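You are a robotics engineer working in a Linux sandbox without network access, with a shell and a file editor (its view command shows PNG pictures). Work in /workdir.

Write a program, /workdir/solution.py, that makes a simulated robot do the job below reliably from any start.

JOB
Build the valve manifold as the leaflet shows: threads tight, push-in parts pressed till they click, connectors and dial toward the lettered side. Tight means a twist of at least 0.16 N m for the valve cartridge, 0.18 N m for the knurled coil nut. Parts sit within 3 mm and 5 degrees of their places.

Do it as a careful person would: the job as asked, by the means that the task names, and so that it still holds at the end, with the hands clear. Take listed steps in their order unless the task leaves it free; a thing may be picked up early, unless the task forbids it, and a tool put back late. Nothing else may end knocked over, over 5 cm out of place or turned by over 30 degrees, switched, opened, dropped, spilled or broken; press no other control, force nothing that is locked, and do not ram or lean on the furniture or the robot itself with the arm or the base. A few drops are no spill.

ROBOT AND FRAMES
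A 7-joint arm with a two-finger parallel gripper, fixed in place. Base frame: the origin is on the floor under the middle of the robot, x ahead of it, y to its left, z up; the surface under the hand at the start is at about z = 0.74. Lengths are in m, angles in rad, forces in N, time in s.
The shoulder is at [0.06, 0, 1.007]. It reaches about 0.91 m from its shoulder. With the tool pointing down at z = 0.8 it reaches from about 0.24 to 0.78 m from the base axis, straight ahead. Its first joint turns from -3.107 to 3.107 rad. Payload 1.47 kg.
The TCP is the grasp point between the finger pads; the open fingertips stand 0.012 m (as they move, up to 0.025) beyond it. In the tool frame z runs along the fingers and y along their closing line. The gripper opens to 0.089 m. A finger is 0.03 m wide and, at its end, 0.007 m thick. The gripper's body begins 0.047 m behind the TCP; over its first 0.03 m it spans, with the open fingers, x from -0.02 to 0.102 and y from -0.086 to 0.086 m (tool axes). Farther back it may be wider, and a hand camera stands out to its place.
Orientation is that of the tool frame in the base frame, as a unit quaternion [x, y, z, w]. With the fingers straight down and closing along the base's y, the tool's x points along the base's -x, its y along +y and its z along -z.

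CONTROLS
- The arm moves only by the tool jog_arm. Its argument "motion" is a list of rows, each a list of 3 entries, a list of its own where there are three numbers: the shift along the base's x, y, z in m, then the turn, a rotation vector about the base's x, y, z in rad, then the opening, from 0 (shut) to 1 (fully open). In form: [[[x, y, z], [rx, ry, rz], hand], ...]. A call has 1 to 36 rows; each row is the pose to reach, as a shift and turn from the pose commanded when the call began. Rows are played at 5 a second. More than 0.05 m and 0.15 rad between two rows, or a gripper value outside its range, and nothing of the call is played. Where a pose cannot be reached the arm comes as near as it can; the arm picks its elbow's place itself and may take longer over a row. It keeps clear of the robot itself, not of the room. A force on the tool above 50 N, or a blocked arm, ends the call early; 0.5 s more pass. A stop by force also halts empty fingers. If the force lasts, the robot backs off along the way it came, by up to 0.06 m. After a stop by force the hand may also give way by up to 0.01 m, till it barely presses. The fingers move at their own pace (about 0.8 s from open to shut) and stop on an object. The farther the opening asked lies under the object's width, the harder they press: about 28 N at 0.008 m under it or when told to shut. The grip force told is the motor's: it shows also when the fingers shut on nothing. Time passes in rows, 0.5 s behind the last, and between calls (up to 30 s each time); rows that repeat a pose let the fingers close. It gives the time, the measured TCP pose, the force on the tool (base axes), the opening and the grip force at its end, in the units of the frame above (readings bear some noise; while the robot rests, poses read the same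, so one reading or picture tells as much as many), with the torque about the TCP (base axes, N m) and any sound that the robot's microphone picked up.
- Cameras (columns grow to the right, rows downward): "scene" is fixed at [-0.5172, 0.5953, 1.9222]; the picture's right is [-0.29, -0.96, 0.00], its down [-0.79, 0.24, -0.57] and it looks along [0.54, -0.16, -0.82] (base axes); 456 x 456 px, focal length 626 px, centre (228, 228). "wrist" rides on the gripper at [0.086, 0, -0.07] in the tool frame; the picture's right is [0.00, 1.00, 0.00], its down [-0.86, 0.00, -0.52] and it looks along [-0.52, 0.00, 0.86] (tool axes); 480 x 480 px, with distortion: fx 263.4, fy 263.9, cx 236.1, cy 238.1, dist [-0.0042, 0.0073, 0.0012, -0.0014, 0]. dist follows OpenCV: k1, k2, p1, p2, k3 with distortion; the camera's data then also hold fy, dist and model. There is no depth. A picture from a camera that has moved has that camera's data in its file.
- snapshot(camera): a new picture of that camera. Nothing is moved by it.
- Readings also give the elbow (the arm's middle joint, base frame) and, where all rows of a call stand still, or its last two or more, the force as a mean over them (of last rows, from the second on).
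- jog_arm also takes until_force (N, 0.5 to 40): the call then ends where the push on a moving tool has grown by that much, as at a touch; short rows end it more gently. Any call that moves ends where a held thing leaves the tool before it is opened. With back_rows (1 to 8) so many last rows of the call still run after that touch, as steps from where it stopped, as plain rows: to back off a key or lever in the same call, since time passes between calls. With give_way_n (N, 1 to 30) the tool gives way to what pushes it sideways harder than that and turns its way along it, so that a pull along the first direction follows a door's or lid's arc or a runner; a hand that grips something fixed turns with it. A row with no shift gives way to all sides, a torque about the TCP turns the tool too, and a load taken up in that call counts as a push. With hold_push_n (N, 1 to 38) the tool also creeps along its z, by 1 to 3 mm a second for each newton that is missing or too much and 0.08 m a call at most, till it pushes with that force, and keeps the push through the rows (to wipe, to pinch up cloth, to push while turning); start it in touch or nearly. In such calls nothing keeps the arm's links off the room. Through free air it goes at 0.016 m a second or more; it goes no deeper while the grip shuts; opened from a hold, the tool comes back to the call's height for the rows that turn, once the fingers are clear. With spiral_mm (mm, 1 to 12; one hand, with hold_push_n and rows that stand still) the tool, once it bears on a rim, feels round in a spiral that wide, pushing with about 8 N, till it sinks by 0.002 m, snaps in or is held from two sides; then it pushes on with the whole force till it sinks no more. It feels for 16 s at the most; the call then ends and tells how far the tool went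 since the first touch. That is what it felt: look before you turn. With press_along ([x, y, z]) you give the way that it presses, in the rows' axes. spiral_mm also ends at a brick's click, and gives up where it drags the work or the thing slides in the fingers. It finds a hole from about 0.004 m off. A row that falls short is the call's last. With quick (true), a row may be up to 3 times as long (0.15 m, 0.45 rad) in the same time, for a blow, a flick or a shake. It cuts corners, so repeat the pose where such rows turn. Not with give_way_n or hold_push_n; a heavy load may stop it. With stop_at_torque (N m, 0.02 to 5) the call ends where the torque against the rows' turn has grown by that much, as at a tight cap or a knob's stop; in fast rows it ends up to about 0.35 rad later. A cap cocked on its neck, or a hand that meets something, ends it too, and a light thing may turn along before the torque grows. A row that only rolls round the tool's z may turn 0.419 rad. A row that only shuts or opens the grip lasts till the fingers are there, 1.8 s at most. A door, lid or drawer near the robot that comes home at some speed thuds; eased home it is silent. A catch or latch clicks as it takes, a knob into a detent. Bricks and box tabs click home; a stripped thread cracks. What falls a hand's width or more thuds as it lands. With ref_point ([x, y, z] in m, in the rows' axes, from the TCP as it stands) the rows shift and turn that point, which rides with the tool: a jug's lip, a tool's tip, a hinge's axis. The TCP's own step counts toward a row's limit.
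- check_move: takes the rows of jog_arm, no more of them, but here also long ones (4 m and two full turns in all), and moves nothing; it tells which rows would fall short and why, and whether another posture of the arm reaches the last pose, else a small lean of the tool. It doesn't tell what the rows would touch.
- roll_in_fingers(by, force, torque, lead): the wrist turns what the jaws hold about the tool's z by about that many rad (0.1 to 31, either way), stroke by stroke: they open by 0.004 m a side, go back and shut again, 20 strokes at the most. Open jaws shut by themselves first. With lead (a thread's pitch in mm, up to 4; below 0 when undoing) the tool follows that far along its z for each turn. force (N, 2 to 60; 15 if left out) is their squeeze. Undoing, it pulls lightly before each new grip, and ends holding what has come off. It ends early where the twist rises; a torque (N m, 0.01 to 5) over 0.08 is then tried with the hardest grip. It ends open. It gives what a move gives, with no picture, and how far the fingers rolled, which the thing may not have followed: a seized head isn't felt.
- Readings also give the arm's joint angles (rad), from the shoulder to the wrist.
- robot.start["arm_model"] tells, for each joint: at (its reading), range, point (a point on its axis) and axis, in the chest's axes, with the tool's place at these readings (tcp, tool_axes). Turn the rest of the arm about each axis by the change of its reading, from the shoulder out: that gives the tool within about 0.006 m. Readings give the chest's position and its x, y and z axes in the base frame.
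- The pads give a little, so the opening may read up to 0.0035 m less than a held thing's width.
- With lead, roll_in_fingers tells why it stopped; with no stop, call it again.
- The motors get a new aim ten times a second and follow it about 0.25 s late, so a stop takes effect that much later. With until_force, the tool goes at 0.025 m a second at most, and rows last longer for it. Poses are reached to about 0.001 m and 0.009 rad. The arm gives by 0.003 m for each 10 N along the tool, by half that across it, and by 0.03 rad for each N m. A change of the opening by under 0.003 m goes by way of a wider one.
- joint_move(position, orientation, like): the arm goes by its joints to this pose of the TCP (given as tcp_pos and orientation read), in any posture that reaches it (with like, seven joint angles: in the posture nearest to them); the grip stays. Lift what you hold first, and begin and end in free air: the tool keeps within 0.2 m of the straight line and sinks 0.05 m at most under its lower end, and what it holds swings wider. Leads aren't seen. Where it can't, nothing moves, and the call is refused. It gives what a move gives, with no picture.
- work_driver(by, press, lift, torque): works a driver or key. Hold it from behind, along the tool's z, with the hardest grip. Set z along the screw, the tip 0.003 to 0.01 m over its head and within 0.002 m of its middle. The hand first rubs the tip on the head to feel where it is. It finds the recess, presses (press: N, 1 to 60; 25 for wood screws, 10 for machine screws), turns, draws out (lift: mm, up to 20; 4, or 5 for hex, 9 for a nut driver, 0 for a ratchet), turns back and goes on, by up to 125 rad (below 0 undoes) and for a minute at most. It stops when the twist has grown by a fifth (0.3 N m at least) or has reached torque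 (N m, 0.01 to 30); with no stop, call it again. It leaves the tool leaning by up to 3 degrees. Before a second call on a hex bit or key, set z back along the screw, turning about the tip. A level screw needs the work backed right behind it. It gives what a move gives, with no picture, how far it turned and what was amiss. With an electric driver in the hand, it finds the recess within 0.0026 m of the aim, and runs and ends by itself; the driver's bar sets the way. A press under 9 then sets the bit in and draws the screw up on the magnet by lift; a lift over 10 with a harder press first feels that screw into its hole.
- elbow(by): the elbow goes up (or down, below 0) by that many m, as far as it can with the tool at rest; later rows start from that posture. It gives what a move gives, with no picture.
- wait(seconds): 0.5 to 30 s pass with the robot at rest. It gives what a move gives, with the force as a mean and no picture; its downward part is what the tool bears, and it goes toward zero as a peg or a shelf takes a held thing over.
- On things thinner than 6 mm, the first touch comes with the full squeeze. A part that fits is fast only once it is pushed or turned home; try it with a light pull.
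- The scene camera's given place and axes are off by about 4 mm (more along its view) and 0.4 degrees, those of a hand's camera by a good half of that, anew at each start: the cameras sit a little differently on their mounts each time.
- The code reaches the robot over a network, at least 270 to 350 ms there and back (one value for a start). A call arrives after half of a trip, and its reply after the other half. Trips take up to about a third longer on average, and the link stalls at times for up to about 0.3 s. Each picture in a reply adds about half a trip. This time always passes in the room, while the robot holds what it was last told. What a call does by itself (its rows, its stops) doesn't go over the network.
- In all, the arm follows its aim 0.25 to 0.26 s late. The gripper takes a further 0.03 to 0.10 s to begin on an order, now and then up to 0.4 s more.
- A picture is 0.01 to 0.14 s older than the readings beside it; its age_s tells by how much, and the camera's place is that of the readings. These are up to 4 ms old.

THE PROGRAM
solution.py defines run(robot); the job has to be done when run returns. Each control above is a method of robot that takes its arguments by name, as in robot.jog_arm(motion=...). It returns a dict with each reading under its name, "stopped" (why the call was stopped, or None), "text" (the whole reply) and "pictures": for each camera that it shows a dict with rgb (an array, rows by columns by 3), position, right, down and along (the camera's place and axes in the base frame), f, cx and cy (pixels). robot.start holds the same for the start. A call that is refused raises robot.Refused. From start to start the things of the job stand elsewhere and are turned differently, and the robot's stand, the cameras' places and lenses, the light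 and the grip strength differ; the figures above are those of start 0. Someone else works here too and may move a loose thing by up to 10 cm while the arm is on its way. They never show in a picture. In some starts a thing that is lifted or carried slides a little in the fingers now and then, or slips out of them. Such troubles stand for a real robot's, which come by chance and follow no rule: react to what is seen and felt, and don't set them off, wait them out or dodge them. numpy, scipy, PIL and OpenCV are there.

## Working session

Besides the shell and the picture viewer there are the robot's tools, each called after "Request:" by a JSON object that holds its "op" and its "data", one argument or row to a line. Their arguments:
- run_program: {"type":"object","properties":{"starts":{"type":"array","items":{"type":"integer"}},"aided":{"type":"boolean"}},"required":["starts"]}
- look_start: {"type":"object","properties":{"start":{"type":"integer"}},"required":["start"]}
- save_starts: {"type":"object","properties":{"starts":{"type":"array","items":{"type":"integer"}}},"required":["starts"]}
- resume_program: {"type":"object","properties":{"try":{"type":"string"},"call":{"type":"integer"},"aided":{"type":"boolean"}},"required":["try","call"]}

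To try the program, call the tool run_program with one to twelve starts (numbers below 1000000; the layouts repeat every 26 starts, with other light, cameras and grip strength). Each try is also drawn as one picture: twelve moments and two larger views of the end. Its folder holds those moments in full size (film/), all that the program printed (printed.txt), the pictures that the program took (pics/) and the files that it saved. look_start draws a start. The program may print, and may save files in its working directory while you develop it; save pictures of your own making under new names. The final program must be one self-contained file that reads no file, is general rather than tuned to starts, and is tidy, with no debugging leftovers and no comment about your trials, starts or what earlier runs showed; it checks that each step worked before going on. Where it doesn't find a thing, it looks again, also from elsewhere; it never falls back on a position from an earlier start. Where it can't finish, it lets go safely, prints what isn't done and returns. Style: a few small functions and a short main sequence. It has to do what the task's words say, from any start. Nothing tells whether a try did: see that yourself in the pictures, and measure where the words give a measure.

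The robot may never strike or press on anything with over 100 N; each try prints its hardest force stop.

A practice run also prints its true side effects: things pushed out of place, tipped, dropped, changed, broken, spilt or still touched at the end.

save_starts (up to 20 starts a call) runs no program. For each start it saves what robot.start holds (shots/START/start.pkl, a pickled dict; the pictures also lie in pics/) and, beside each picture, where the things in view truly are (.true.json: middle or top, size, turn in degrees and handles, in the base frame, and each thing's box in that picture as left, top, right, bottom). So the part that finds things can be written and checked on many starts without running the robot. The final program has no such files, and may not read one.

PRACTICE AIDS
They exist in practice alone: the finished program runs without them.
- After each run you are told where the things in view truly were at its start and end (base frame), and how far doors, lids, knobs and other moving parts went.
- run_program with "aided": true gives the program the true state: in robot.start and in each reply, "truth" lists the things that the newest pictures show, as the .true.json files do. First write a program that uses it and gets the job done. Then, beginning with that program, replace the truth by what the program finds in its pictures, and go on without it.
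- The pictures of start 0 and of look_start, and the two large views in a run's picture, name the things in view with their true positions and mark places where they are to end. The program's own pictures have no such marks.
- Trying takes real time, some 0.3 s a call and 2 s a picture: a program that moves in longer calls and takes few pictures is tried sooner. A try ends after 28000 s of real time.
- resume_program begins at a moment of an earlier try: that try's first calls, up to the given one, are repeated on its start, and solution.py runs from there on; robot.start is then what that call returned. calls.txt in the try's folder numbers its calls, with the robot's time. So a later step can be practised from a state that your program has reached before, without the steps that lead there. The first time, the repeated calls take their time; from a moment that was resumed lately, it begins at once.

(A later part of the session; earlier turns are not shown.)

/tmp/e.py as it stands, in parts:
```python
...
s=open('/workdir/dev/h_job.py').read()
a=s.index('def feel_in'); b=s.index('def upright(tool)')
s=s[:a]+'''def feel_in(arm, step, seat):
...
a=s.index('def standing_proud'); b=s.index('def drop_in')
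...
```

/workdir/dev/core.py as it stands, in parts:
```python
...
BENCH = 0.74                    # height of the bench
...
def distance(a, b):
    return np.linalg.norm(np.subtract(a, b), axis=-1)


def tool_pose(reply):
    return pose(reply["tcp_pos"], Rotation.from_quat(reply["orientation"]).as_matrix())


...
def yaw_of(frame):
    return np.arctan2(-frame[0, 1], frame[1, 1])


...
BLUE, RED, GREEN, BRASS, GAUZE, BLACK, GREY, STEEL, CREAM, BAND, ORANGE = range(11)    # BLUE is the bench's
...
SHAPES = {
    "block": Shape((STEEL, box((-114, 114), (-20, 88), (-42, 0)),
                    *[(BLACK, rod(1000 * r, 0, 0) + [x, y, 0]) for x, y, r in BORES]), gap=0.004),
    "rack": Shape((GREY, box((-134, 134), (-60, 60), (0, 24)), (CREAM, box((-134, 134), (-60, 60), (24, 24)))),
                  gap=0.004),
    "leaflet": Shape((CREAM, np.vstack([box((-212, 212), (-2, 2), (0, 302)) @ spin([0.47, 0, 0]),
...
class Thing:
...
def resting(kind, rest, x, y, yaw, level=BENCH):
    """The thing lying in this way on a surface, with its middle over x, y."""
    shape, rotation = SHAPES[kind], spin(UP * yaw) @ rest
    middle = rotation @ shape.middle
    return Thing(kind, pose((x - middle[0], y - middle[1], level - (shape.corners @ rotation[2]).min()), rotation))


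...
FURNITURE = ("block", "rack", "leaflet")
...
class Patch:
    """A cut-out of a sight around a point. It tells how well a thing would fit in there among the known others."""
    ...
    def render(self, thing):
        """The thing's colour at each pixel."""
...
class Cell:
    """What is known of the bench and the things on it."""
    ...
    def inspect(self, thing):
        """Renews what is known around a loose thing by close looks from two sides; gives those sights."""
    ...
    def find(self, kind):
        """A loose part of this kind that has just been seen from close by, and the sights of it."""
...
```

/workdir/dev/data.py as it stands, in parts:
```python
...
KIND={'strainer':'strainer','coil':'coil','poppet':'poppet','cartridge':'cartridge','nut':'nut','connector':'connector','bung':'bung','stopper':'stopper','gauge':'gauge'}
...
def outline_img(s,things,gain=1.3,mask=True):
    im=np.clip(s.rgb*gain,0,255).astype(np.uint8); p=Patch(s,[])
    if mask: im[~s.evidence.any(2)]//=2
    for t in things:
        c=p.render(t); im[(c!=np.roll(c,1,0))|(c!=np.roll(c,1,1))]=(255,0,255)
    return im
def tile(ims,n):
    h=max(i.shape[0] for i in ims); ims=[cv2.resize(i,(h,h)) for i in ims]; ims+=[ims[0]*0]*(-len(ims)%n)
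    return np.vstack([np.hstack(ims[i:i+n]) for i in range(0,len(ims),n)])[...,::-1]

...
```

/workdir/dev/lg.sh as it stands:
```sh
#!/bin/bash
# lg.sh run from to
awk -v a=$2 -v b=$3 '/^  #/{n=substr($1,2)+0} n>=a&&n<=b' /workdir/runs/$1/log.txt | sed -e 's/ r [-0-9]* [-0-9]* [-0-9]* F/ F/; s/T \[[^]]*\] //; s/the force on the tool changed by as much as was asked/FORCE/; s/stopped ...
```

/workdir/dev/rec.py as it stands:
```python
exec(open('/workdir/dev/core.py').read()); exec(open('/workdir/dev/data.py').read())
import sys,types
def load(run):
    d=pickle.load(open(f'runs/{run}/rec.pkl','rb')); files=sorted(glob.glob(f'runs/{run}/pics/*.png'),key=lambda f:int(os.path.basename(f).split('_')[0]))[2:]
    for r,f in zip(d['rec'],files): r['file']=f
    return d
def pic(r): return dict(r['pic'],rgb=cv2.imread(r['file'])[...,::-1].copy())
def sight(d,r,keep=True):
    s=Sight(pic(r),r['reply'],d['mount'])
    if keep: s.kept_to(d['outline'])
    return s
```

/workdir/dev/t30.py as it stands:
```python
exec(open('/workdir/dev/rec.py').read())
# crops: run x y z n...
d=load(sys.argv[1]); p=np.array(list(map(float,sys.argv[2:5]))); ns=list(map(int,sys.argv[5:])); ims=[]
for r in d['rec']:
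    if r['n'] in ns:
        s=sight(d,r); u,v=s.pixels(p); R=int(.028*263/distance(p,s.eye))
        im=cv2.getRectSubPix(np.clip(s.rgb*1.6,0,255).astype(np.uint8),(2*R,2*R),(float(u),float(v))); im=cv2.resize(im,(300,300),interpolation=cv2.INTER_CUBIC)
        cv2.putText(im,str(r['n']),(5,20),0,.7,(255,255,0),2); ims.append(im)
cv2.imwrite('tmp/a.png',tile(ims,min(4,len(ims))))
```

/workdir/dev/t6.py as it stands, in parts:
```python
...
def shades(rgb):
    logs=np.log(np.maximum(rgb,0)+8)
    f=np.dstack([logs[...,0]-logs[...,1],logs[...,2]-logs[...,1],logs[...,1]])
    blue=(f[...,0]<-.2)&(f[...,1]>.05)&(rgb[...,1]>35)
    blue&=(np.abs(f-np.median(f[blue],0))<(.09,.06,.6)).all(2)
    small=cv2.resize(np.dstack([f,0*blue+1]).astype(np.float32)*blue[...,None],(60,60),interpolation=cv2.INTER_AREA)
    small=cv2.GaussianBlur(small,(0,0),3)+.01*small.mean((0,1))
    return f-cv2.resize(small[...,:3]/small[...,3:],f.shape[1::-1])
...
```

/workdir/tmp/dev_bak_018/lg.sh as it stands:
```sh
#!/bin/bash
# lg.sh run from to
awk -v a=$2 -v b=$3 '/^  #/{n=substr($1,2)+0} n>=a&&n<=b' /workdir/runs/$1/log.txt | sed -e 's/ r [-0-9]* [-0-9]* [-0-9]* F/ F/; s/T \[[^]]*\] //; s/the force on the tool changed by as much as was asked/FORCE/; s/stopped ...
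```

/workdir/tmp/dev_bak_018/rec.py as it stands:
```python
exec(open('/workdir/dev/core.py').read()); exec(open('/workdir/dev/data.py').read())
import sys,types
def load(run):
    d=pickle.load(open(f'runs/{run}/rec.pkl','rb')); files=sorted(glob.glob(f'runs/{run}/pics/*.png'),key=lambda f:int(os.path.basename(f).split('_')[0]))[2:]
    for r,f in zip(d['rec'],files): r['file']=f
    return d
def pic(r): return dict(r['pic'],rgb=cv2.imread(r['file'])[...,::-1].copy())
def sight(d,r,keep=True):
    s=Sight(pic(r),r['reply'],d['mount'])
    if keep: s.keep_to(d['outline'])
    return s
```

View /workdir/tmp/b.png

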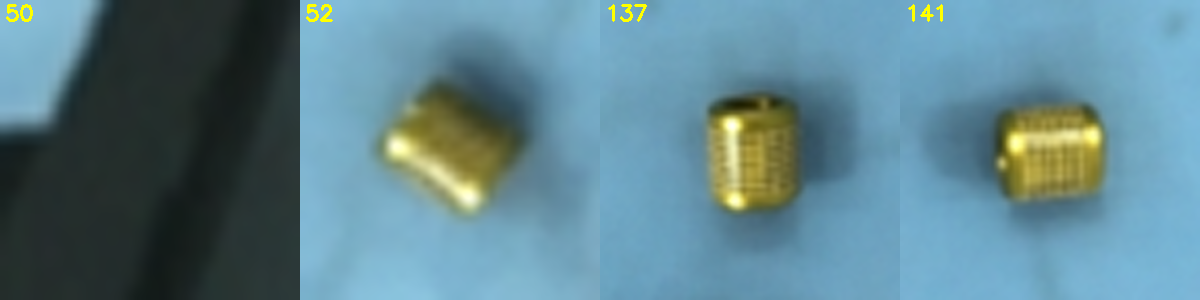

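```bash
cd /workdir; ls runs | tr '\n' ' '; cat > dev/t31.py <<'E'
exec(open('/workdir/dev/rec.py').read())
import time
from multiprocessing import Pool
if os.environ.get('X'): exec(open(os.environ['X']).read())
def groups(d):
    out=[]; last=None
    for r in d['rec']:
        if 'inspect' in r['who'] and r['truth'] is not None:
            t=tool_pose(r['reply']); 
            k=(BENCH+.012-t[2,3])/t[2,2]; p=t[:3,3]+k*t[:3,2]
            if last and len(last[1])==1 and distance(last[0],p)<.035 and r['n']-last[1][0]['n']<9: last[1].append(r)
            else: last=(p,[r]); out.append(last)
    return out
def tilt_of(t): return np.degrees(np.arccos(np.clip(t.frame[2,2],-1,1)))
def one(run):
    d=load(run); msgs=[]; cnt=0
    for p,rs in groups(d):
        T=[Thing(*t) for t in rs[0]['things']]; fur=[t for t in T if t.kind in FURNITURE]
        rest=[t for t in T if t.kind not in FURNITURE]
        truth={ (u['name'],tuple(u['centre'])):u for r in rs for u in r['truth'] if u['name'].split()[-1] in KIND}.values()
        if ONLY and not any(u['tilt']>5 and distance(u['centre'][:2],p[:2])<.03 for u in truth): continue
        thing=min(rest,key=lambda t:distance(t.middle[:2],p[:2])); sights=[sight(d,r) for r in rs]
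        cell=Cell(None); cell.furniture=fur; cell.outline=d['outline']
        cell.fitted=[t for t in rest if t.middle[2]>.78 and distance(t.middle[:2],fur[0].middle[:2])<.125]; cell.loose=[t for t in rest if t not in cell.fitted]
        if thing not in cell.loose: continue
        it=iter(sights+[None]); cell.look_closely=lambda tool:next(it); n=iter(range(2))
        cell.planner=lambda:types.SimpleNamespace(look_pose=lambda *a:1 if next(n)<len(sights) else None)
        cell.inspect(thing); cnt+=1
        for u in truth:
            if distance(u['centre'][:2],thing.middle[:2])<.02:
                k=u['name'].split()[-1]; f=min(cell.loose,key=lambda f:distance(f.middle[:2],u['centre'][:2])); e=1000*distance(f.middle[:2],u['centre'][:2])
                bad=f.kind!=k or abs(tilt_of(f)-u['tilt'])>15 or e>(2.5 if k not in('coil','gauge') or u['tilt']<5 else 6)
                if not bad and k in('coil','gauge','connector') and u['tilt']<3:
                    m=180 if k=='connector' else 360; y=(np.degrees(yaw_of(f.frame))-u['yaw']+90+m/2)%m-m/2; bad=abs(y)>6
                if bad: msgs.append(f"{run} {[r['n'] for r in rs]} {k} {u['centre']} y{u['yaw']} t{u['tilt']} -> {f.kind} y{np.degrees(yaw_of(f.frame)):.0f} t{tilt_of(f):.0f} e{e:.1f}")
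    return cnt,msgs
ONLY=os.environ.get('ONLY')
if __name__=='__main__':
    runs=sorted(os.path.basename(os.path.dirname(f)) for a in sys.argv[1:] for f in glob.glob(f'runs/{a}*/rec.pkl')); t=time.time()
    with Pool(2) as P: R=P.map(one,runs,1)
    for c,m in R: print(*m,sep='\n') if m else 0
    print(sum(c for c,_ in R),'looks',sum(len(m) for _,m in R),'bad','%.0fs'%(time.time()-t))
E
OMP_NUM_THREADS=1 python dev/t31.py 027
```

```text
002_start1 004_start0 005_start0 006_start0 007_start0 008_start1 008_start11 008_start13 008_start15 008_start17 008_start18 008_start2 008_start21 008_start24 008_start4 008_start7 008_start9 009_start4 010_start4 011_start4 012_start4 013_start4 014_start4 015_start13 015_start18 015_start2 015_start4 016_start13 017_start104 017_start106 017_start107 017_start109 017_start110 017_start112 018_start105 018_start115 018_start120 018_start128 019_start115 020_start105 020_start109 020_start110 020_start112 020_start120 020_start128 021_start109 022_start109 023_start130 023_start131 023_start132 023_start133 023_start135 023_start146 024_start133 025_start105 025_start109 026_start140 026_start141 026_start142 026_start143 026_start144 026_start145 027_start147 027_start148 027_start149 027_start150 027_start147 [1610, 1614] nut [0.412, 0.119, 0.747] y3.0 t180 -> nut y-157 t0 e0.4
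027_start147 [1632, 1636] nut [0.64, -0.04, 0.747] y-54.0 t180 -> nut y33 t0 e0.9
027_start148 [137, 141] strainer [0.316, 0.034, 0.748] y47.0 t90 -> bung y42 t180 e0.5
027_start148 [846, 850] strainer [0.316, 0.034, 0.748] y47.0 t90 -> bung y-6 t180 e0.5
027_start148 [873, 877] strainer [0.316, 0.034, 0.748] y47.0 t90 -> bung y-0 t180 e0.2
027_start148 [900, 904] strainer [0.316, 0.034, 0.748] y47.0 t90 -> bung y51 t180 e0.8
027_start148 [928, 932] strainer [0.316, 0.034, 0.748] y47.0 t90 -> bung y48 t180 e0.5
027_start148 [956, 960] strainer [0.316, 0.034, 0.748] y47.0 t90 -> bung y7 t180 e0.6
027_start148 [1366, 1372] coil [0.692, -0.017, 0.759] y-174.0 t151 -> coil y-90 t0 e2.6
027_start148 [1614, 1618] coil [0.494, -0.263, 0.759] y75.0 t151 -> coil y161 t0 e3.2
027_start148 [1622, 1626] coil [0.494, -0.263, 0.759] y75.0 t151 -> coil y161 t0 e3.0
027_start148 [1681, 1685] coil [0.494, -0.264, 0.759] y70.0 t151 -> coil y155 t0 e3.7
027_start148 [1852, 1856] nut [0.484, -0.31, 0.747] y82.0 t180 -> nut y-41 t0 e0.3
027_start148 [1962, 1966] nut [0.485, -0.309, 0.747] y83.0 t180 -> nut y77 t0 e0.7
027_start149 [94, 100] strainer [0.72, 0.175, 0.749] y147.0 t180 -> strainer y34 t0 e0.7
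027_start149 [134, 140] strainer [0.723, 0.19, 0.749] y-38.0 t180 -> strainer y28 t0 e0.2
027_start149 [1069, 1073] stopper [0.551, -0.284, 0.75] y86.0 t62 -> stopper y170 t90 e0.4
027_start149 [1367, 1371] coil [0.564, -0.04, 0.759] y-26.0 t151 -> coil y65 t0 e2.1
027_start150 [1594, 1600] nut [0.766, -0.267, 0.747] y-126.0 t180 -> nut y34 t0 e0.7
027_start150 [1619, 1623] nut [0.58, -0.26, 0.747] y-127.0 t180 -> nut y45 t0 e0.6
027_start150 [1770, 1774] nut [0.435, -0.329, 0.747] y-25.0 t180 -> nut y56 t0 e0.7
286 looks 21 bad 350s
```

```bash
cd /workdir; python - <<'E'
import glob,pickle,collections
C=collections.defaultdict(set)
for f in glob.glob('runs/*/rec.pkl'):
    try: d=pickle.load(open(f,'rb'))
    except Exception as e: continue
    if not isinstance(d,dict): continue
    for r in d['rec']:
        for u in r.get('truth') or []:
            if u.get('tilt',0)>5 and u['centre'][2]<.78 and r.get('who','').find('inspect')>0: C[u['name'].split()[-1],u['tilt'],u['centre'][2]].add((f.split('/')[1],round(u['centre'][0],2),round(u['centre'][1],2)))
for k in sorted(C): print(k,len(C[k]),sorted(C[k])[0])
E
python dev/t30.py 027_start147 0.412 0.119 0.752 1610 1614; cp tmp/a.png tmp/b1.png
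python dev/t30.py 027_start148 0.484 -0.31 0.752 1852 1856; cp tmp/a.png tmp/b2.png
python dev/t30.py 027_start149 0.72 0.175 0.752 94 100; cp tmp/a.png tmp/b3.png
grep -E "^INSPECT nut" runs/027_start14[78]/log.txt | cut -c1-220 | head
```

```text
('bung', 90, 0.75) 3 ('027_start147', 0.12, 0.5)
('bung', 90, 0.751) 7 ('023_start130', 0.13, 0.74)
('bung', 180, 0.752) 4 ('023_start131', 0.24, 0.43)
('cartridge', 98, 0.751) 1 ('017_start109', 0.49, 0.18)
('cartridge', 99, 0.751) 45 ('015_start18', 0.34, 0.25)
('coil', 90, 0.757) 9 ('027_start147', 0.37, 0.21)
('coil', 151, 0.759) 3 ('027_start148', 0.49, -0.26)
('coil', 180, 0.76) 3 ('027_start148', 0.51, -0.29)
('connector', 90, 0.753) 10 ('027_start147', 0.6, 0.27)
('gauge', 90, 0.011) 1 ('017_start109', -0.55, 0.12)
('nut', 90, 0.754) 2 ('027_start147', 0.54, 0.03)
('nut', 180, 0.747) 6 ('027_start147', 0.41, 0.12)
('poppet', 90, 0.747) 15 ('017_start109', 0.42, 0.46)
('stopper', 62, 0.75) 1 ('027_start149', 0.55, -0.28)
('stopper', 90, 0.01) 2 ('027_start147', -0.17, 0.63)
('stopper', 90, 0.055) 1 ('027_start147', -0.11, 0.19)
('stopper', 90, 0.749) 7 ('015_start13', 0.5, -0.22)
('stopper', 90, 0.75) 10 ('015_start13', 0.61, 0.25)
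('stopper', 180, 0.751) 2 ('027_start148', 0.26, 0.32)
('strainer', 90, 0.008) 1 ('027_start147', 0.16, 0.63)
('strainer', 90, 0.748) 2 ('027_start148', 0.32, 0.03)
('strainer', 180, 0.749) 2 ('027_start149', 0.72, 0.17)
('strainer', 180, 0.755) 1 ('027_start149', 0.56, 0.13)
runs/027_start147/log.txt:INSPECT nut(0.4057 0.1484 0.747 yaw 145 tilt 0) 2 -> nut(0.4052 0.1485 0.747 yaw 15 tilt 0) true [0.405, 0.149, 0.747] yaw -48.0 tilt 0 err 0.2 -0.5
runs/027_start147/log.txt:INSPECT nut(0.5185 0.1619 0.747 yaw 96 tilt 0) 2 -> nut(0.5185 0.1621 0.747 yaw 62 tilt 0) true [0.519, 0.163, 0.747] yaw -20.0 tilt 0 err -0.5 -0.9
runs/027_start147/log.txt:INSPECT nut(0.4118 0.1181 0.747 yaw -29 tilt 0) 2 -> cartridge(0.3862 0.1114 0.751 yaw 51 tilt 99) true [0.446, 0.421, 0.804] yaw 3.0 tilt 0 err -59.8 -309.6 nut(0.4119 0.1186 0.747 yaw -157 til
runs/027_start147/log.txt:INSPECT nut(0.6400 -0.0400 0.747 yaw 146 tilt 0) 2 -> nut(0.6405 -0.0408 0.747 yaw 33 tilt 0) true [0.64, -0.04, 0.747] yaw -54.0 tilt 180 err 0.5 -0.8
runs/027_start147/log.txt:INSPECT nut(0.5349 0.0293 0.754 yaw 149 tilt 90) 2 -> nut(0.5351 0.0296 0.754 yaw 145 tilt 90) true [0.535, 0.03, 0.754] yaw -124.0 tilt 90 err 0.1 -0.4
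runs/027_start147/log.txt:INSPECT nut(0.5800 0.1600 0.754 yaw -108 tilt 90) 2 -> nut(0.5800 0.1592 0.754 yaw 72 tilt 90) true [0.58, 0.159, 0.754] yaw -19.0 tilt 90 err 0.0 0.2
runs/027_start147/log.txt:INSPECT nut(0.5800 0.1600 0.747 yaw 47 tilt 0) 2 -> nut(0.5810 0.1599 0.747 yaw 67 tilt 0) true [0.581, 0.16, 0.747] yaw -118.0 tilt 0 err -0.0 -0.1
runs/027_start148/log.txt:INSPECT nut(0.3558 -0.0727 0.747 yaw 14 tilt 0) 2 -> nut(0.3556 -0.0727 0.747 yaw 28 tilt 0) true [0.355, -0.073, 0.747] yaw 68.0 tilt 0 err 0.6 0.3
runs/027_start148/log.txt:INSPECT nut(0.3427 -0.0688 0.747 yaw 16 tilt 0) 2 -> nut(0.3429 -0.0695 0.747 yaw 17 tilt 0) true [0.343, -0.069, 0.747] yaw 52.0 tilt 0 err -0.1 -0.5
runs/027_start148/log.txt:INSPECT nut(0.3111 -0.2231 0.747 yaw 102 tilt 0) 2 -> nut(0.3110 -0.2237 0.747 yaw 10 tilt 0) true [0.311, -0.224, 0.747] yaw -110.0 tilt 0 err -0.0 0.3
```

```bash
cd /workdir; grep -B8 -E "^INSPECT nut\((0.4057|0.3427)" runs/027_start14[78]/log.txt | grep picture; grep -B8 -E "^INSPECT strainer" runs/027_start149/log.txt | grep -E "picture|INSP" | cut -c1-200
```

```text
runs/027_start147/log.txt-  #1521 picture look<look_closely<inspect<find
runs/027_start147/log.txt-  #1525 picture look<look_closely<inspect<find
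runs/027_start148/log.txt-  #1762 picture look<look_closely<inspect<find
runs/027_start148/log.txt-  #1766 picture look<look_closely<inspect<find
  #27 picture look<look_closely<inspect<find
  #33 picture look<look_closely<inspect<find
INSPECT strainer(0.6728 0.1414 0.749 yaw 41 tilt 0) 2 -> strainer(0.6729 0.1412 0.749 yaw 79 tilt 0) true [0.673, 0.142, 0.749] yaw 133.0 tilt 0 err -0.1 -0.8
  #66 picture look<look_closely<inspect<find
  #70 picture look<look_closely<inspect<find
INSPECT strainer(0.5802 -0.0148 0.749 yaw 139 tilt 0) 2 -> strainer(0.5797 -0.0148 0.749 yaw 23 tilt 0) true [0.58, -0.015, 0.749] yaw -149.0 tilt 0 err -0.3 0.2
  #94 picture look<look_closely<inspect<find
  #100 picture look<look_closely<inspect<find
INSPECT strainer(0.7200 0.1750 0.749 yaw 46 tilt 0) 2 -> strainer(0.7194 0.1746 0.749 yaw 34 tilt 0) true [0.72, 0.175, 0.749] yaw 147.0 tilt 180 err -0.6 -0.4
  #134 picture look<look_closely<inspect<find
  #140 picture look<look_closely<inspect<find
INSPECT strainer(0.7234 0.1902 0.749 yaw 96 tilt 0) 2 -> strainer(0.7231 0.1902 0.749 yaw 28 tilt 0) true [0.723, 0.19, 0.749] yaw -38.0 tilt 180 err 0.1 0.2
```

```bash
cd /workdir; python dev/t30.py 027_start147 0.405 0.149 0.752 1521 1525; cp tmp/a.png tmp/b4.png
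python dev/t30.py 027_start148 0.343 -0.069 0.752 1762 1766; cp tmp/a.png tmp/b5.png
python dev/t30.py 027_start149 0.58 -0.015 0.752 66 70; cp tmp/a.png tmp/b6.png
python - <<'E'
import cv2,numpy as np
I=lambda n:cv2.imread(f'/workdir/tmp/b{n}.png')
cv2.imwrite('/workdir/tmp/a.png',np.vstack([np.hstack([I(1),I(4)]),np.hstack([I(2),I(5)]),np.hstack([I(3),I(6)])]))
E
ls tmp | head -100 | tr '\n' ' '
```

```text
S.pkl a.png b.png b1.png b2.png b3.png b4.png b5.png b6.png dev_bak_018 geo.py mount0.npy o1 o2 sets.pkl world0.pkl world1.pkl world10.pkl world11.pkl world2.pkl world3.pkl world4.pkl world5.pkl world6.pkl world7.pkl world8.pkl world9.pkl 
```

View /workdir/tmp/a.png

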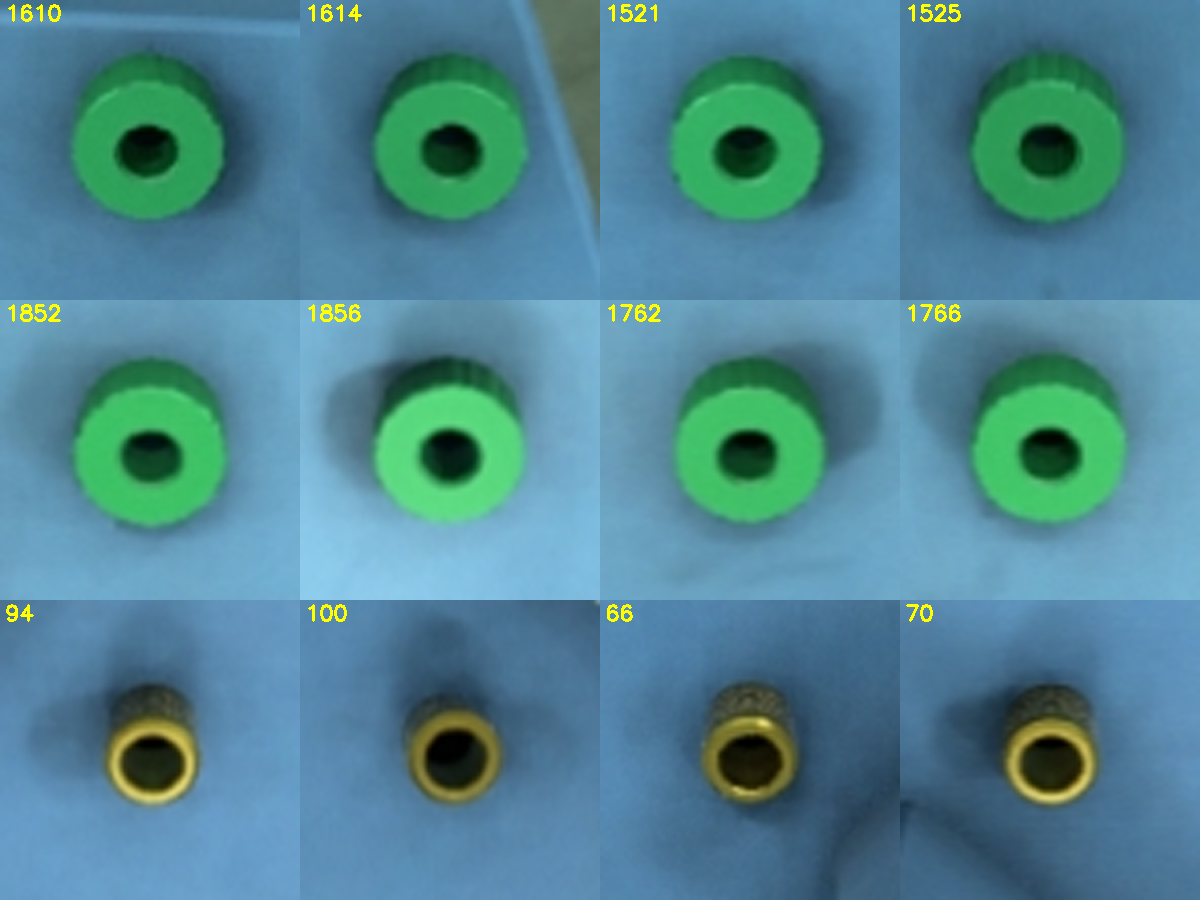

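```bash
cd /workdir; dev/lg.sh 027_start147 1640 1675 230; echo; dev/lg.sh 027_start148 1857 1890 230; echo;  dev/lg.sh 027_start150 1630 1660 230
```

```text
  #1640 3952.3 travel [0.6404, -0.0409, 0.8273] e -0.1 -0.1 -0.5 F [0.2, -0.4, -0.5] w 0.0436 0.0  
  #1641 picture look<look_closely<pick<fetch
  #1642 3956.4 feel_to<pick<fetch [0.6407, -0.0408, 0.768] e 0.2 -0.0 0.2 F [0.3, -0.3, 0.0] w 0.0436 0.2  
  #1643 3957.8 grip<close_on<pick [0.6407, -0.0407, 0.768] e 0.2 0.1 0.2 F [-0.02, 0.29, -0.08] w 0.0281 28.4  
  #1644 3959.4 feel_to<pick<fetch [0.6404, -0.0408, 0.7833] e -0.1 -0.0 0.5 F [0.1, 0.5, 0.1] w 0.0281 28.0  
  #1645 3960.8 go<fit [0.6397, -0.0408, 0.8802] e -0.8 -0.0 0.2 F [-0.3, -0.5, -1.3] w 0.0281 27.7  
  #1646 3962.6 fit [0.6402, -0.0406, 0.8804] e -0.3 0.2 0.4 F [-1.6, -0.2, 0.8] w 0.0281 27.6  
  #1647 3964.0 grip<fit [0.6405, -0.0407, 0.8805] e -0.0 0.1 0.5 F [0.17, 0.1, -0.08] w 0.0599 0.2  {'heard': 'thud'}
  #1649 3968.4 fit [0.6399, -0.0398, 0.9299] e -0.6 1.0 -0.1 F [-1.1, -0.3, -0.5] w 0.0599 0.0  
TROUBLE TEST DROP
  #1650 3970.5 bend<go<swing<travel [0.484, 0.4096, 0.9765] e -1.0 0.5 0.4 F [-0.3, 0.3, -0.6] w 0.0599 0.1  
  #1651 3972.4 bend<go<swing<travel [0.0407, 0.5912, 1.022] e -1.0 -0.1 0.0 F [-1.0, -0.5, -0.9] w 0.0599 0.2  
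  #1652 picture look<look_over<sweep<search
  #1653 3974.6 travel [0.1418, 0.5741, 1.0232] e 0.3 -1.1 1.2 F [0.2, 0.4, 0.2] w 0.0599 0.1  
  #1654 picture look<look_over<sweep<search
  #1655 3977.3 bend<go<swing<travel [0.2679, 0.5389, 1.0224] e -1.4 1.2 0.4 F [0.2, 1.0, -0.2] w 0.0599 0.0  
  #1656 picture look<look_over<sweep<search
  #1657 3979.3 bend<go<swing<travel [0.3849, 0.4211, 1.022] e -1.0 0.2 0.0 F [0.7, -0.3, -0.7] w 0.0599 0.1  
  #1658 picture look<look_over<sweep<search
  #1659 3981.3 bend<go<swing<travel [0.5023, 0.3043, 1.0223] e -0.2 0.1 0.3 F [0.2, 0.0, 0.4] w 0.0599 0.1  
  #1660 picture look<look_over<sweep<search
  #1661 3984.1 bend<go<swing<travel [0.6184, 0.1894, 1.0217] e -0.7 2.0 -0.3 F [-0.9, -0.4, -0.3] w 0.0599 0.1  
  #1662 picture look<look_over<sweep<search
  #1663 3986.1 bend<go<swing<travel [0.6555, 0.0633, 1.0224] e -0.6 1.0 0.4 F [0.3, -0.2, -0.2] w 0.0599 0.1  
  #1664 picture look<look_over<sweep<search
SEARCH cartridge(0.4564 0.0415 0.751 yaw 30 tilt 99) bung(0.5174 -0.0206 0.750 yaw -56 tilt 90) cartridge(0.3249 0.1773 0.751 yaw 45 tilt 99) gauge(0.2582 0.3955 0.773 yaw 125 tilt 0) connector(0.4595 0.1891 0.757 yaw -165 tilt 0)
FIT nut 6
  #1665 4020.9 bend<go<swing<travel [0.3944, 0.365, 0.9319] e 0.7 -0.1 -0.1 F [0.4, 0.8, -0.4] w 0.0599 0.1  
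  #1666 picture look<look_over<look_at_block<follow_block
BLOCK moved 0.0 -0.1 0.09 block(0.4275 0.3989 0.761 yaw -45 tilt 0) 
  #1667 4022.9 travel [0.4209, 0.3951, 0.929] e -0.3 -0.3 -1.0 F [-0.1, 0.1, 0.8] w 0.0599 0.0  
  #1668 4024.3 travel [0.421, 0.3954, 0.8851] e -0.2 0.0 0.3 F [0.2, 0.3, -0.4] w 0.0599 0.1  
  #1669 4025.5 grip<square_up<fit [0.421, 0.3954, 0.8852] e -0.2 0.0 0.4 F [0.18, 0.16, -0.06] w 0.046 0.1  
  #1670 4028.9 feel_to<square_up<fit [0.4217, 0.3951, 0.8251] e 0.5 -0.3 0.3 F [0.3, -0.5, 0.1] w 0.046 0.1  
  #1671 4030.3 grip<square_up<fit [0.4212, 0.395, 0.8249] e 0.0 -0.4 0.1 F [-0.22, -0.22, -0.21] w 0.0279 27.8  
  #1672 4031.7 grip<square_up<fit [0.4212, 0.395, 0.8249] e 0.0 -0.4 0.1 F [-0.07, -0.09, -0.08] w 0.0465 0.0  
  #1673 4033.2 travel [0.4206, 0.3941, 0.9295] e -0.6 -1.3 -0.5 F [0.5, -0.4, -0.6] w 0.0465 0.1  
  #1674 4036.6 bend<go<swing<travel [0.5348, 0.0293, 0.9301] e -0.1 0.0 0.1 F [0.5, -0.6, -0.6] w 0.0465 0.0  
  #1675 4038.0 travel [0.5351, 0.0292, 0.8631] e 0.2 -0.1 -0.9 F [0.4, 0.8, 0.9] w 0.0465 0.1  

  #1857 4253.6 grip<pick<fetch [0.4834, -0.3071, 0.8587] e -0.2 2.4 1.2 F [-0.06, -0.17, 0.06] w 0.0428 0.0  
  #1858 4255.0 travel [0.4849, -0.308, 0.9321] e 1.3 1.5 2.1 F [0.3, -0.6, 0.2] w 0.0428 0.1  
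  #1859 4256.0 travel [0.4854, -0.3087, 0.9315] e 1.3 1.0 1.5 F [-0.1, 0.1, -0.5] w 0.0428 0.0  
  #1860 4257.7 travel [0.4846, -0.3092, 0.8297] e 0.5 0.5 1.9 F [-0.4, 0.4, 0.5] w 0.0428 0.0  
  #1861 picture look<look_closely<pick<fetch
  #1862 4261.9 feel_to<pick<fetch [0.4847, -0.3088, 0.7684] e 0.8 0.7 0.6 F [-0.5, -0.5, -0.8] w 0.0428 0.3  
  #1863 4263.3 grip<close_on<pick [0.4846, -0.3088, 0.7684] e 0.7 0.7 0.6 F [-0.05, -0.04, -0.06] w 0.0278 28.3  
  #1864 4264.9 feel_to<pick<fetch [0.4844, -0.3089, 0.7831] e 0.5 0.6 0.3 F [0.5, 0.3, 0.1] w 0.0278 27.2  
  #1865 4266.6 travel [0.4854, -0.3139, 0.9325] e 1.5 -4.4 2.5 F [-0.3, 0.8, 0.5] w 0.0278 28.6  
  #1866 4269.4 bend<go<swing<travel [0.4368, 0.0802, 0.9319] e 0.1 -0.1 -0.1 F [1.2, -0.2, 0.9] w 0.0278 28.1  
  #1867 picture look<look_over<look_at_block<follow_block
BLOCK moved 0.1 -0.0 -0.05 block(0.4846 0.0803 0.761 yaw -90 tilt 0) 
  #1868 4271.5 travel [0.5153, 0.0816, 0.9298] e 2.6 -0.7 -0.2 F [-0.6, -0.3, -0.7] w 0.0278 27.9  
  #1869 4272.8 travel [0.5144, 0.082, 0.9105] e 1.7 -0.3 0.1 F [-0.4, -0.2, -0.4] w 0.0278 27.9  
  #1870 picture fit
  #1871 4276.5 feel_to<feel_in<fit [0.5129, 0.0829, 0.8747] e 0.2 0.6 0.3 F [0.3, -0.1, 0.4] w 0.0278 27.8  
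  #1872 4278.0 feel_to<feel_in<fit [0.5125, 0.0824, 0.8633] e 0.1 0.7 0.4 F [-0.2, -0.4, -0.2] w 0.0278 28.1  
TROUBLE the nut does not meet its thread
PUT nut(0.4841 -0.3097 0.747 yaw -41 tilt 0)
  #1873 4279.2 travel [0.5104, 0.0807, 0.9282] e -2.0 -1.0 -1.8 F [0.0, -0.2, -0.5] w 0.0278 28.1  
  #1874 4281.4 bend<go<swing<travel [0.4841, -0.3101, 0.9302] e 0.0 -0.4 0.2 F [-0.1, 0.4, 0.1] w 0.0278 28.2  
  #1875 4283.0 travel [0.482, -0.3105, 0.8294] e -2.1 -0.8 1.0 F [0.0, -0.8, -0.2] w 0.0278 27.6  
  #1876 4286.4 feel_to<put_down<recover [0.4844, -0.3095, 0.7684] e 0.3 0.2 1.0 F [1.0, -0.1, -0.3] w 0.0278 27.9  
  #1877 4287.7 grip<put_down<recover [0.4846, -0.3095, 0.7685] e 0.5 0.2 1.1 F [0.12, 0.09, 0.34] w 0.0429 0.1  
  #1878 4289.3 go<rise<put_down [0.4849, -0.3104, 0.8298] e 0.8 -0.7 2.4 F [0.3, 0.1, -0.3] w 0.0429 0.1  
  #1879 4290.7 travel [0.483, -0.3089, 0.9272] e -1.9 1.5 -2.8 F [-0.1, -1.0, -0.3] w 0.0429 0.0  
  #1880 4293.4 bend<go<swing<travel [0.6093, 0.0981, 0.974] e -0.4 -1.3 -0.6 F [0.4, -1.0, 0.0] w 0.0429 0.0  
  #1881 4295.3 bend<go<swing<travel [0.3806, 0.486, 1.0211] e -0.9 -0.7 -0.9 F [0.4, 0.1, -0.5] w 0.0429 0.0  
  #1882 picture look<look_over<sweep<search
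  #1883 4298.4 travel [0.4576, 0.4413, 1.0246] e 1.0 0.9 2.6 F [0.1, -0.2, -0.6] w 0.0429 0.0  
  #1884 picture look<look_over<sweep<search
  #1885 4301.4 bend<go<swing<travel [0.4699, 0.2907, 1.022] e -0.4 0.5 0.0 F [0.4, 0.2, -0.3] w 0.0429 0.0  
  #1886 picture look<look_over<sweep<search
  #1887 4303.5 bend<go<swing<travel [0.4705, 0.1255, 1.0218] e -0.1 0.3 -0.2 F [-0.3, -0.5, -0.2] w 0.0429 0.0  
  #1888 picture look<look_over<sweep<search
  #1889 4305.7 bend<go<swing<travel [0.4705, -0.0399, 1.0225] e -0.3 -0.1 0.5 F [-0.4, -0.7, 0.3] w 0.0429 0.0  
  #1890 picture look<look_over<sweep<search

  #1630 3656.1 grip<close_on<pick [0.5795, -0.2599, 0.768] e -0.5 -0.5 0.2 F [0.0, 0.21, -0.05] w 0.0276 27.9  
  #1631 3657.7 feel_to<pick<fetch [0.5796, -0.2596, 0.7827] e -0.4 -0.2 -0.1 F [-1.1, -0.3, -0.4] w 0.0276 28.0  
  #1632 3659.4 travel [0.5787, -0.2605, 0.9293] e -1.3 -1.1 -0.7 F [0.4, -0.5, -0.3] w 0.0276 27.5  
  #1633 3661.3 bend<go<swing<travel [0.5355, 0.0809, 0.9315] e -0.5 0.1 -0.5 F [0.9, -0.5, -0.1] w 0.0276 27.8  
  #1634 picture look<look_over<look_at_block<follow_block
BLOCK moved 0.0 0.1 0.02 block(0.5841 0.0808 0.761 yaw -90 tilt 0) 
  #1635 3663.3 travel [0.6122, 0.1595, 0.9284] e 0.3 0.7 -1.6 F [0.6, 0.2, 0.8] w 0.0276 27.6  
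  #1636 3664.5 travel [0.6122, 0.1598, 0.9083] e 0.3 1.0 -1.7 F [1.0, 0.5, -0.3] w 0.0276 28.5  
  #1637 picture fit
  #1638 3667.4 feel_to<feel_in<fit [0.6116, 0.1596, 0.8733] e -0.3 0.8 -0.7 F [0.1, -0.5, -0.3] w 0.0276 27.3  
  #1639 3669.2 feel_to<feel_in<fit [0.6123, 0.1576, 0.8622] e 0.2 -0.4 -0.3 F [0.2, 0.5, -0.3] w 0.0276 28.1 row 3: FORCE 
TROUBLE the nut does not meet its thread
PUT nut(0.5800 -0.2594 0.747 yaw 45 tilt 0)
  #1640 3670.5 travel [0.6123, 0.1577, 0.9291] e 0.0 0.1 -1.1 F [0.4, -0.3, 0.5] w 0.0276 27.8  
  #1641 3672.2 bend<go<swing<travel [0.5788, -0.2599, 0.9302] e -1.1 -0.6 0.2 F [0.4, 0.5, 0.2] w 0.0276 28.6  
  #1642 3673.8 travel [0.5802, -0.2578, 0.8277] e 0.3 1.5 -0.3 F [0.9, 0.0, -0.2] w 0.0276 27.6  
  #1643 3677.2 feel_to<put_down<recover [0.5801, -0.2592, 0.768] e 0.2 0.1 1.0 F [1.4, -0.2, 2.3] w 0.0276 28.0  
  #1644 3678.4 grip<put_down<recover [0.5802, -0.2594, 0.7664] e 0.3 -0.1 -0.6 F [0.33, -0.09, 0.73] w 0.0428 0.0  
  #1645 3680.0 go<rise<put_down [0.5797, -0.2582, 0.8276] e -0.2 1.1 0.6 F [1.0, -0.6, 0.2] w 0.0428 0.1  
  #1646 3681.5 travel [0.5797, -0.2588, 0.9291] e 0.0 -0.6 -0.9 F [-0.4, -0.7, -1.1] w 0.0428 0.0  
  #1647 3684.0 bend<go<swing<travel [0.6321, 0.1214, 0.9749] e 0.4 -0.9 -0.1 F [0.1, -0.3, 0.3] w 0.0428 0.1  
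  #1648 3685.8 bend<go<swing<travel [0.43, 0.4504, 1.0223] e 0.1 -0.3 0.3 F [0.8, -0.1, -0.8] w 0.0428 0.0  
  #1649 picture look<look_over<sweep<search
  #1650 3688.7 travel [0.4961, 0.3896, 1.0218] e 1.0 0.5 -0.2 F [-0.8, 0.2, 0.3] w 0.0428 0.1  
  #1651 picture look<look_over<sweep<search
  #1652 3690.6 bend<go<swing<travel [0.5693, 0.2917, 1.0216] e -0.6 0.9 -0.4 F [0.1, 0.0, 0.5] w 0.0428 0.1  
  #1653 picture look<look_over<sweep<search
  #1654 3693.3 bend<go<swing<travel [0.5702, 0.1273, 1.022] e 0.1 1.5 0.0 F [-0.2, -0.3, 0.0] w 0.0428 0.0  
  #1655 picture look<look_over<sweep<search
  #1656 3695.2 bend<go<swing<travel [0.57, -0.0382, 1.0221] e -0.3 1.0 0.1 F [-0.2, -0.1, 0.1] w 0.0428 0.1  
  #1657 picture look<look_over<sweep<search
  #1658 3697.2 bend<go<swing<travel [0.5705, -0.2031, 1.0214] e 0.0 1.1 -0.6 F [-0.1, 0.5, -0.3] w 0.0428 0.1  
  #1659 picture look<look_over<sweep<search
  #1660 3699.1 bend<go<swing<travel [0.5384, -0.3454, 1.0222] e 0.1 0.4 0.2 F [0.3, -0.3, 0.3] w 0.0428 0.0  
```

```bash
cd /workdir; cat > dev/t32.py <<'E'
exec(open('/workdir/dev/rec.py').read())
np.set_printoptions(precision=2,suppress=True,linewidth=200)
for run,p in(('027_start148',(.316,.034,.748)),('027_start150',(.47,-.142,.748))):
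    d=load(run); k=0
    for r in d['rec']:
        if r['camera']!='wrist' or r['n']>1000: continue
        u=[u for u in r['truth'] or [] if u['name'].endswith('strainer') and u['tilt']==90 and u['centre'][2]>.7]
        if not u: continue
        u=u[0]; s=sight(d,r); t=resting('strainer',SHAPES['strainer'].rests[1],*u['centre'][:2],np.radians(u['yaw']+90))
        m=cv2.erode((Patch(s,[]).render(t)>0).astype(np.uint8),np.ones((3,3)))*s.evidence.any(2)>0
        if m.sum()>60 and k<7:
            k+=1; print(run,r['n'],u['centre'],m.sum(),s.shades[m].mean(0),s.shades[m].std(0),s.evidence[m][:,[BRASS,GAUZE]].mean(0))
E
python dev/t32.py; dev/lg.sh 027_start150 2070 2160 260 | grep -vE "^  #" | cut -c1-400; tail -30 runs/027_start150/printed.txt | cut -c1-300
```

```text
027_start148 52 [0.316, 0.034, 0.748] 104 [ 0.35 -0.68 -0.26] [0.04 0.16 0.32] [66.83 18.6 ]
027_start148 54 [0.316, 0.034, 0.748] 246 [ 0.38 -0.77 -0.22] [0.07 0.18 0.28] [67.3  10.28]
027_start148 61 [0.316, 0.034, 0.748] 716 [ 0.34 -0.78 -0.33] [0.08 0.3  0.5 ] [51.84 15.66]
027_start148 65 [0.316, 0.034, 0.748] 259 [ 0.32 -0.75 -0.26] [0.07 0.31 0.39] [60.16 18.12]
027_start148 92 [0.316, 0.034, 0.748] 144 [ 0.33 -0.69 -0.32] [0.07 0.28 0.39] [61.64 25.24]
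027_start148 94 [0.316, 0.034, 0.748] 160 [ 0.34 -0.77 -0.33] [0.07 0.32 0.46] [56.8  20.54]
027_start148 96 [0.316, 0.034, 0.748] 110 [ 0.39 -0.86 -0.51] [0.07 0.3  0.41] [50.48 28.6 ]
027_start150 52 [0.47, -0.142, 0.748] 61 [ 0.3  -0.52 -0.29] [0.06 0.14 0.52] [58.25 32.97]
027_start150 54 [0.47, -0.142, 0.748] 79 [ 0.31 -0.58 -0.25] [0.06 0.18 0.47] [63.   24.92]
027_start150 56 [0.47, -0.142, 0.748] 134 [ 0.31 -0.6  -0.24] [0.08 0.21 0.53] [63.1  18.17]
027_start150 58 [0.47, -0.142, 0.748] 256 [ 0.37 -0.7  -0.11] [0.07 0.25 0.42] [60.12 11.97]
027_start150 63 [0.47, -0.142, 0.748] 476 [ 0.41 -0.86 -0.26] [0.08 0.24 0.39] [62.59 13.45]
027_start150 67 [0.47, -0.142, 0.748] 448 [ 0.41 -0.85 -0.18] [0.07 0.19 0.21] [75.02 10.96]
027_start150 72 [0.47, -0.142, 0.748] 714 [ 0.36 -0.74 -0.32] [0.08 0.22 0.37] [65.77 21.35]
TROUBLE TEST DROP
SEARCH cartridge(0.3521 -0.2080 0.751 yaw -173 tilt 99) cartridge(0.3518 -0.3047 0.751 yaw -10 tilt 99) cartridge(0.3526 -0.1437 0.751 yaw -9 tilt 99) cartridge(0.3510 0.1988 0.751 yaw -171 tilt 99) cartridge(0.3511 0.0631 0.751 yaw -11 tilt 99) strainer(0.470
FIT gauge 7
SEARCH cartridge(0.3472 -0.3506 0.751 yaw -12 tilt 99) cartridge(0.3473 -0.2685 0.751 yaw -169 tilt 99) cartridge(0.3487 -0.1534 0.751 yaw -166 tilt 99) bung(0.4692 -0.1422 0.752 yaw 7 tilt 180) poppet(0.3533 0.0126 0.747 yaw -90 tilt 90) poppet(0.3523 -0.0549
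SEARCH poppet(0.3502 0.1251 0.747 yaw 91 tilt 90) poppet(0.3502 -0.0363 0.747 yaw 90 tilt 90) bung(0.4675 -0.1419 0.752 yaw 73 tilt 0) poppet(0.3505 0.0373 0.747 yaw -90 tilt 90) poppet(0.3454 -0.4401 0.747 yaw 93 tilt 90) poppet(0.3503 -0.1540 0.747 yaw -87 t
SEARCH cartridge(0.3519 -0.2094 0.751 yaw -172 tilt 99) cartridge(0.3528 -0.1428 0.751 yaw -8 tilt 99) cartridge(0.3507 0.2055 0.751 yaw -171 tilt 99) cartridge(0.3517 0.0632 0.751 yaw -10 tilt 99) bung(0.4726 -0.1406 0.750 yaw 174 tilt 90) cartridge(0.3513 -0
SEARCH cartridge(0.3470 -0.2809 0.751 yaw -10 tilt 99) poppet(0.3513 -0.0930 0.747 yaw -90 tilt 90) poppet(0.3519 -0.1165 0.747 yaw -86 tilt 90) cartridge(0.3491 -0.0282 0.751 yaw -11 tilt 99) bung(0.4698 -0.1421 0.752 yaw 126 tilt 0) cartridge(0.3495 0.0557 0
TROUBLE no gauge is found
strainer 5 # 45 Trouble: TEST DROP.
strainer 6 # 154 Trouble: no strainer is found.
GAVE UP ('strainer', 6)
cartridge 5 # 179 Trouble: TEST DROP.
put cartridge -0>-0 248; put cartridge -0>1 333; cartridge 6 # 362 Trouble: TEST DROP.
put cartridge -0>-0 392; put cartridge -0>1 478; poppet 3 # 540 Trouble: TEST DROP.
put poppet 0>1 603; poppet 4 # 631 Trouble: TEST DROP.
put poppet 0>1 714; bung 3 # 774 Trouble: TEST DROP.
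put bung 1>1 850; bung 4 # 879 Trouble: TEST DROP.
put connector 1>1 909; put bung -1>0 931; put bung 0>0 966; put bung 0>1 988; stopper 0 # 1053 Trouble: TEST DROP.
put stopper 1>1 1088; put stopper 1>1 1118; stopper 1 # 1174 Trouble: TEST DROP.
put stopper 0>0 1204; put stopper 0>1 1228; stopper 2 # 1330 Trouble: no stopper is found.
GAVE UP ('stopper', 2)
coil 5 # 1350 Trouble: TEST DROP.
put coil 0>1 1410; coil 6 # 1440 Trouble: TEST DROP.
put coil 0>0 1470; put coil 0>1 1492; nut 5 # 1565 Trouble: TEST DROP.
put nut 1>1 1608; nut 5 # 1639 Trouble: the nut does not meet its thread.
put nut 1>1 1639; nut 5 # 1712 Trouble: the nut does not get tight.
GAVE UP ('nut', 5)
nut 6 # 1743 Trouble: TEST DROP.
nut 6 # 1809 Trouble: the nut does not get tight.
GAVE UP ('nut', 6)
connector 5 # 1839 Trouble: TEST DROP.
put connector 0>1 1916; connector 6 # 1948 Trouble: TEST DROP.
put connector 0>0 1992; put connector 0>1 2015; gauge 7 # 2080 Trouble: TEST DROP.
gauge 7 # 2159 Trouble: no gauge is found.
GAVE UP ('gauge', 7)
The manifold is built.
clock 5521.0 calls 2160 MB 255 cpu 1633
```

```bash
cd /workdir; cat > dev/t33.py <<'E'
exec(open('/workdir/dev/rec.py').read())
d=load(sys.argv[1]); ns=list(map(int,sys.argv[2:])); ims=[]
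for r in d['rec']:
    if r['n'] in ns:
        im=outline_img(sight(d,r),[Thing(*t) for t in r['things']]); cv2.putText(im,str(r['n']),(5,20),0,.7,(255,255,0),2); ims.append(im)
        print(r['n'],[(u['name'],u['centre'],u['yaw'],u['tilt']) for u in r['truth'] if 'gauge' in u['name']])
cv2.imwrite('tmp/a.png',tile(ims,min(3,len(ims)) if len(ims)!=4 else 2))
E
grep -E "picture" runs/027_start150/log.txt | awk '{n=substr($1,2)+0} n>2080&&n<2125{printf "%s ", n}'; python dev/t33.py 027_start150 2084 2086 2088 2090 2103 2105
```

```text
2083 2085 2087 2089 2091 2093 2095 2097 2099 2101 2103 2105 2107 2109 2111 2114 2116 2118 2120 2122 2124 2103 []
2105 []
```

```bash
cd /workdir; python dev/t33.py 027_start150 2085 2087 2089 2101 2116 2118
```

```text
2085 []
2087 []
2089 []
2101 []
2116 []
2118 []
```

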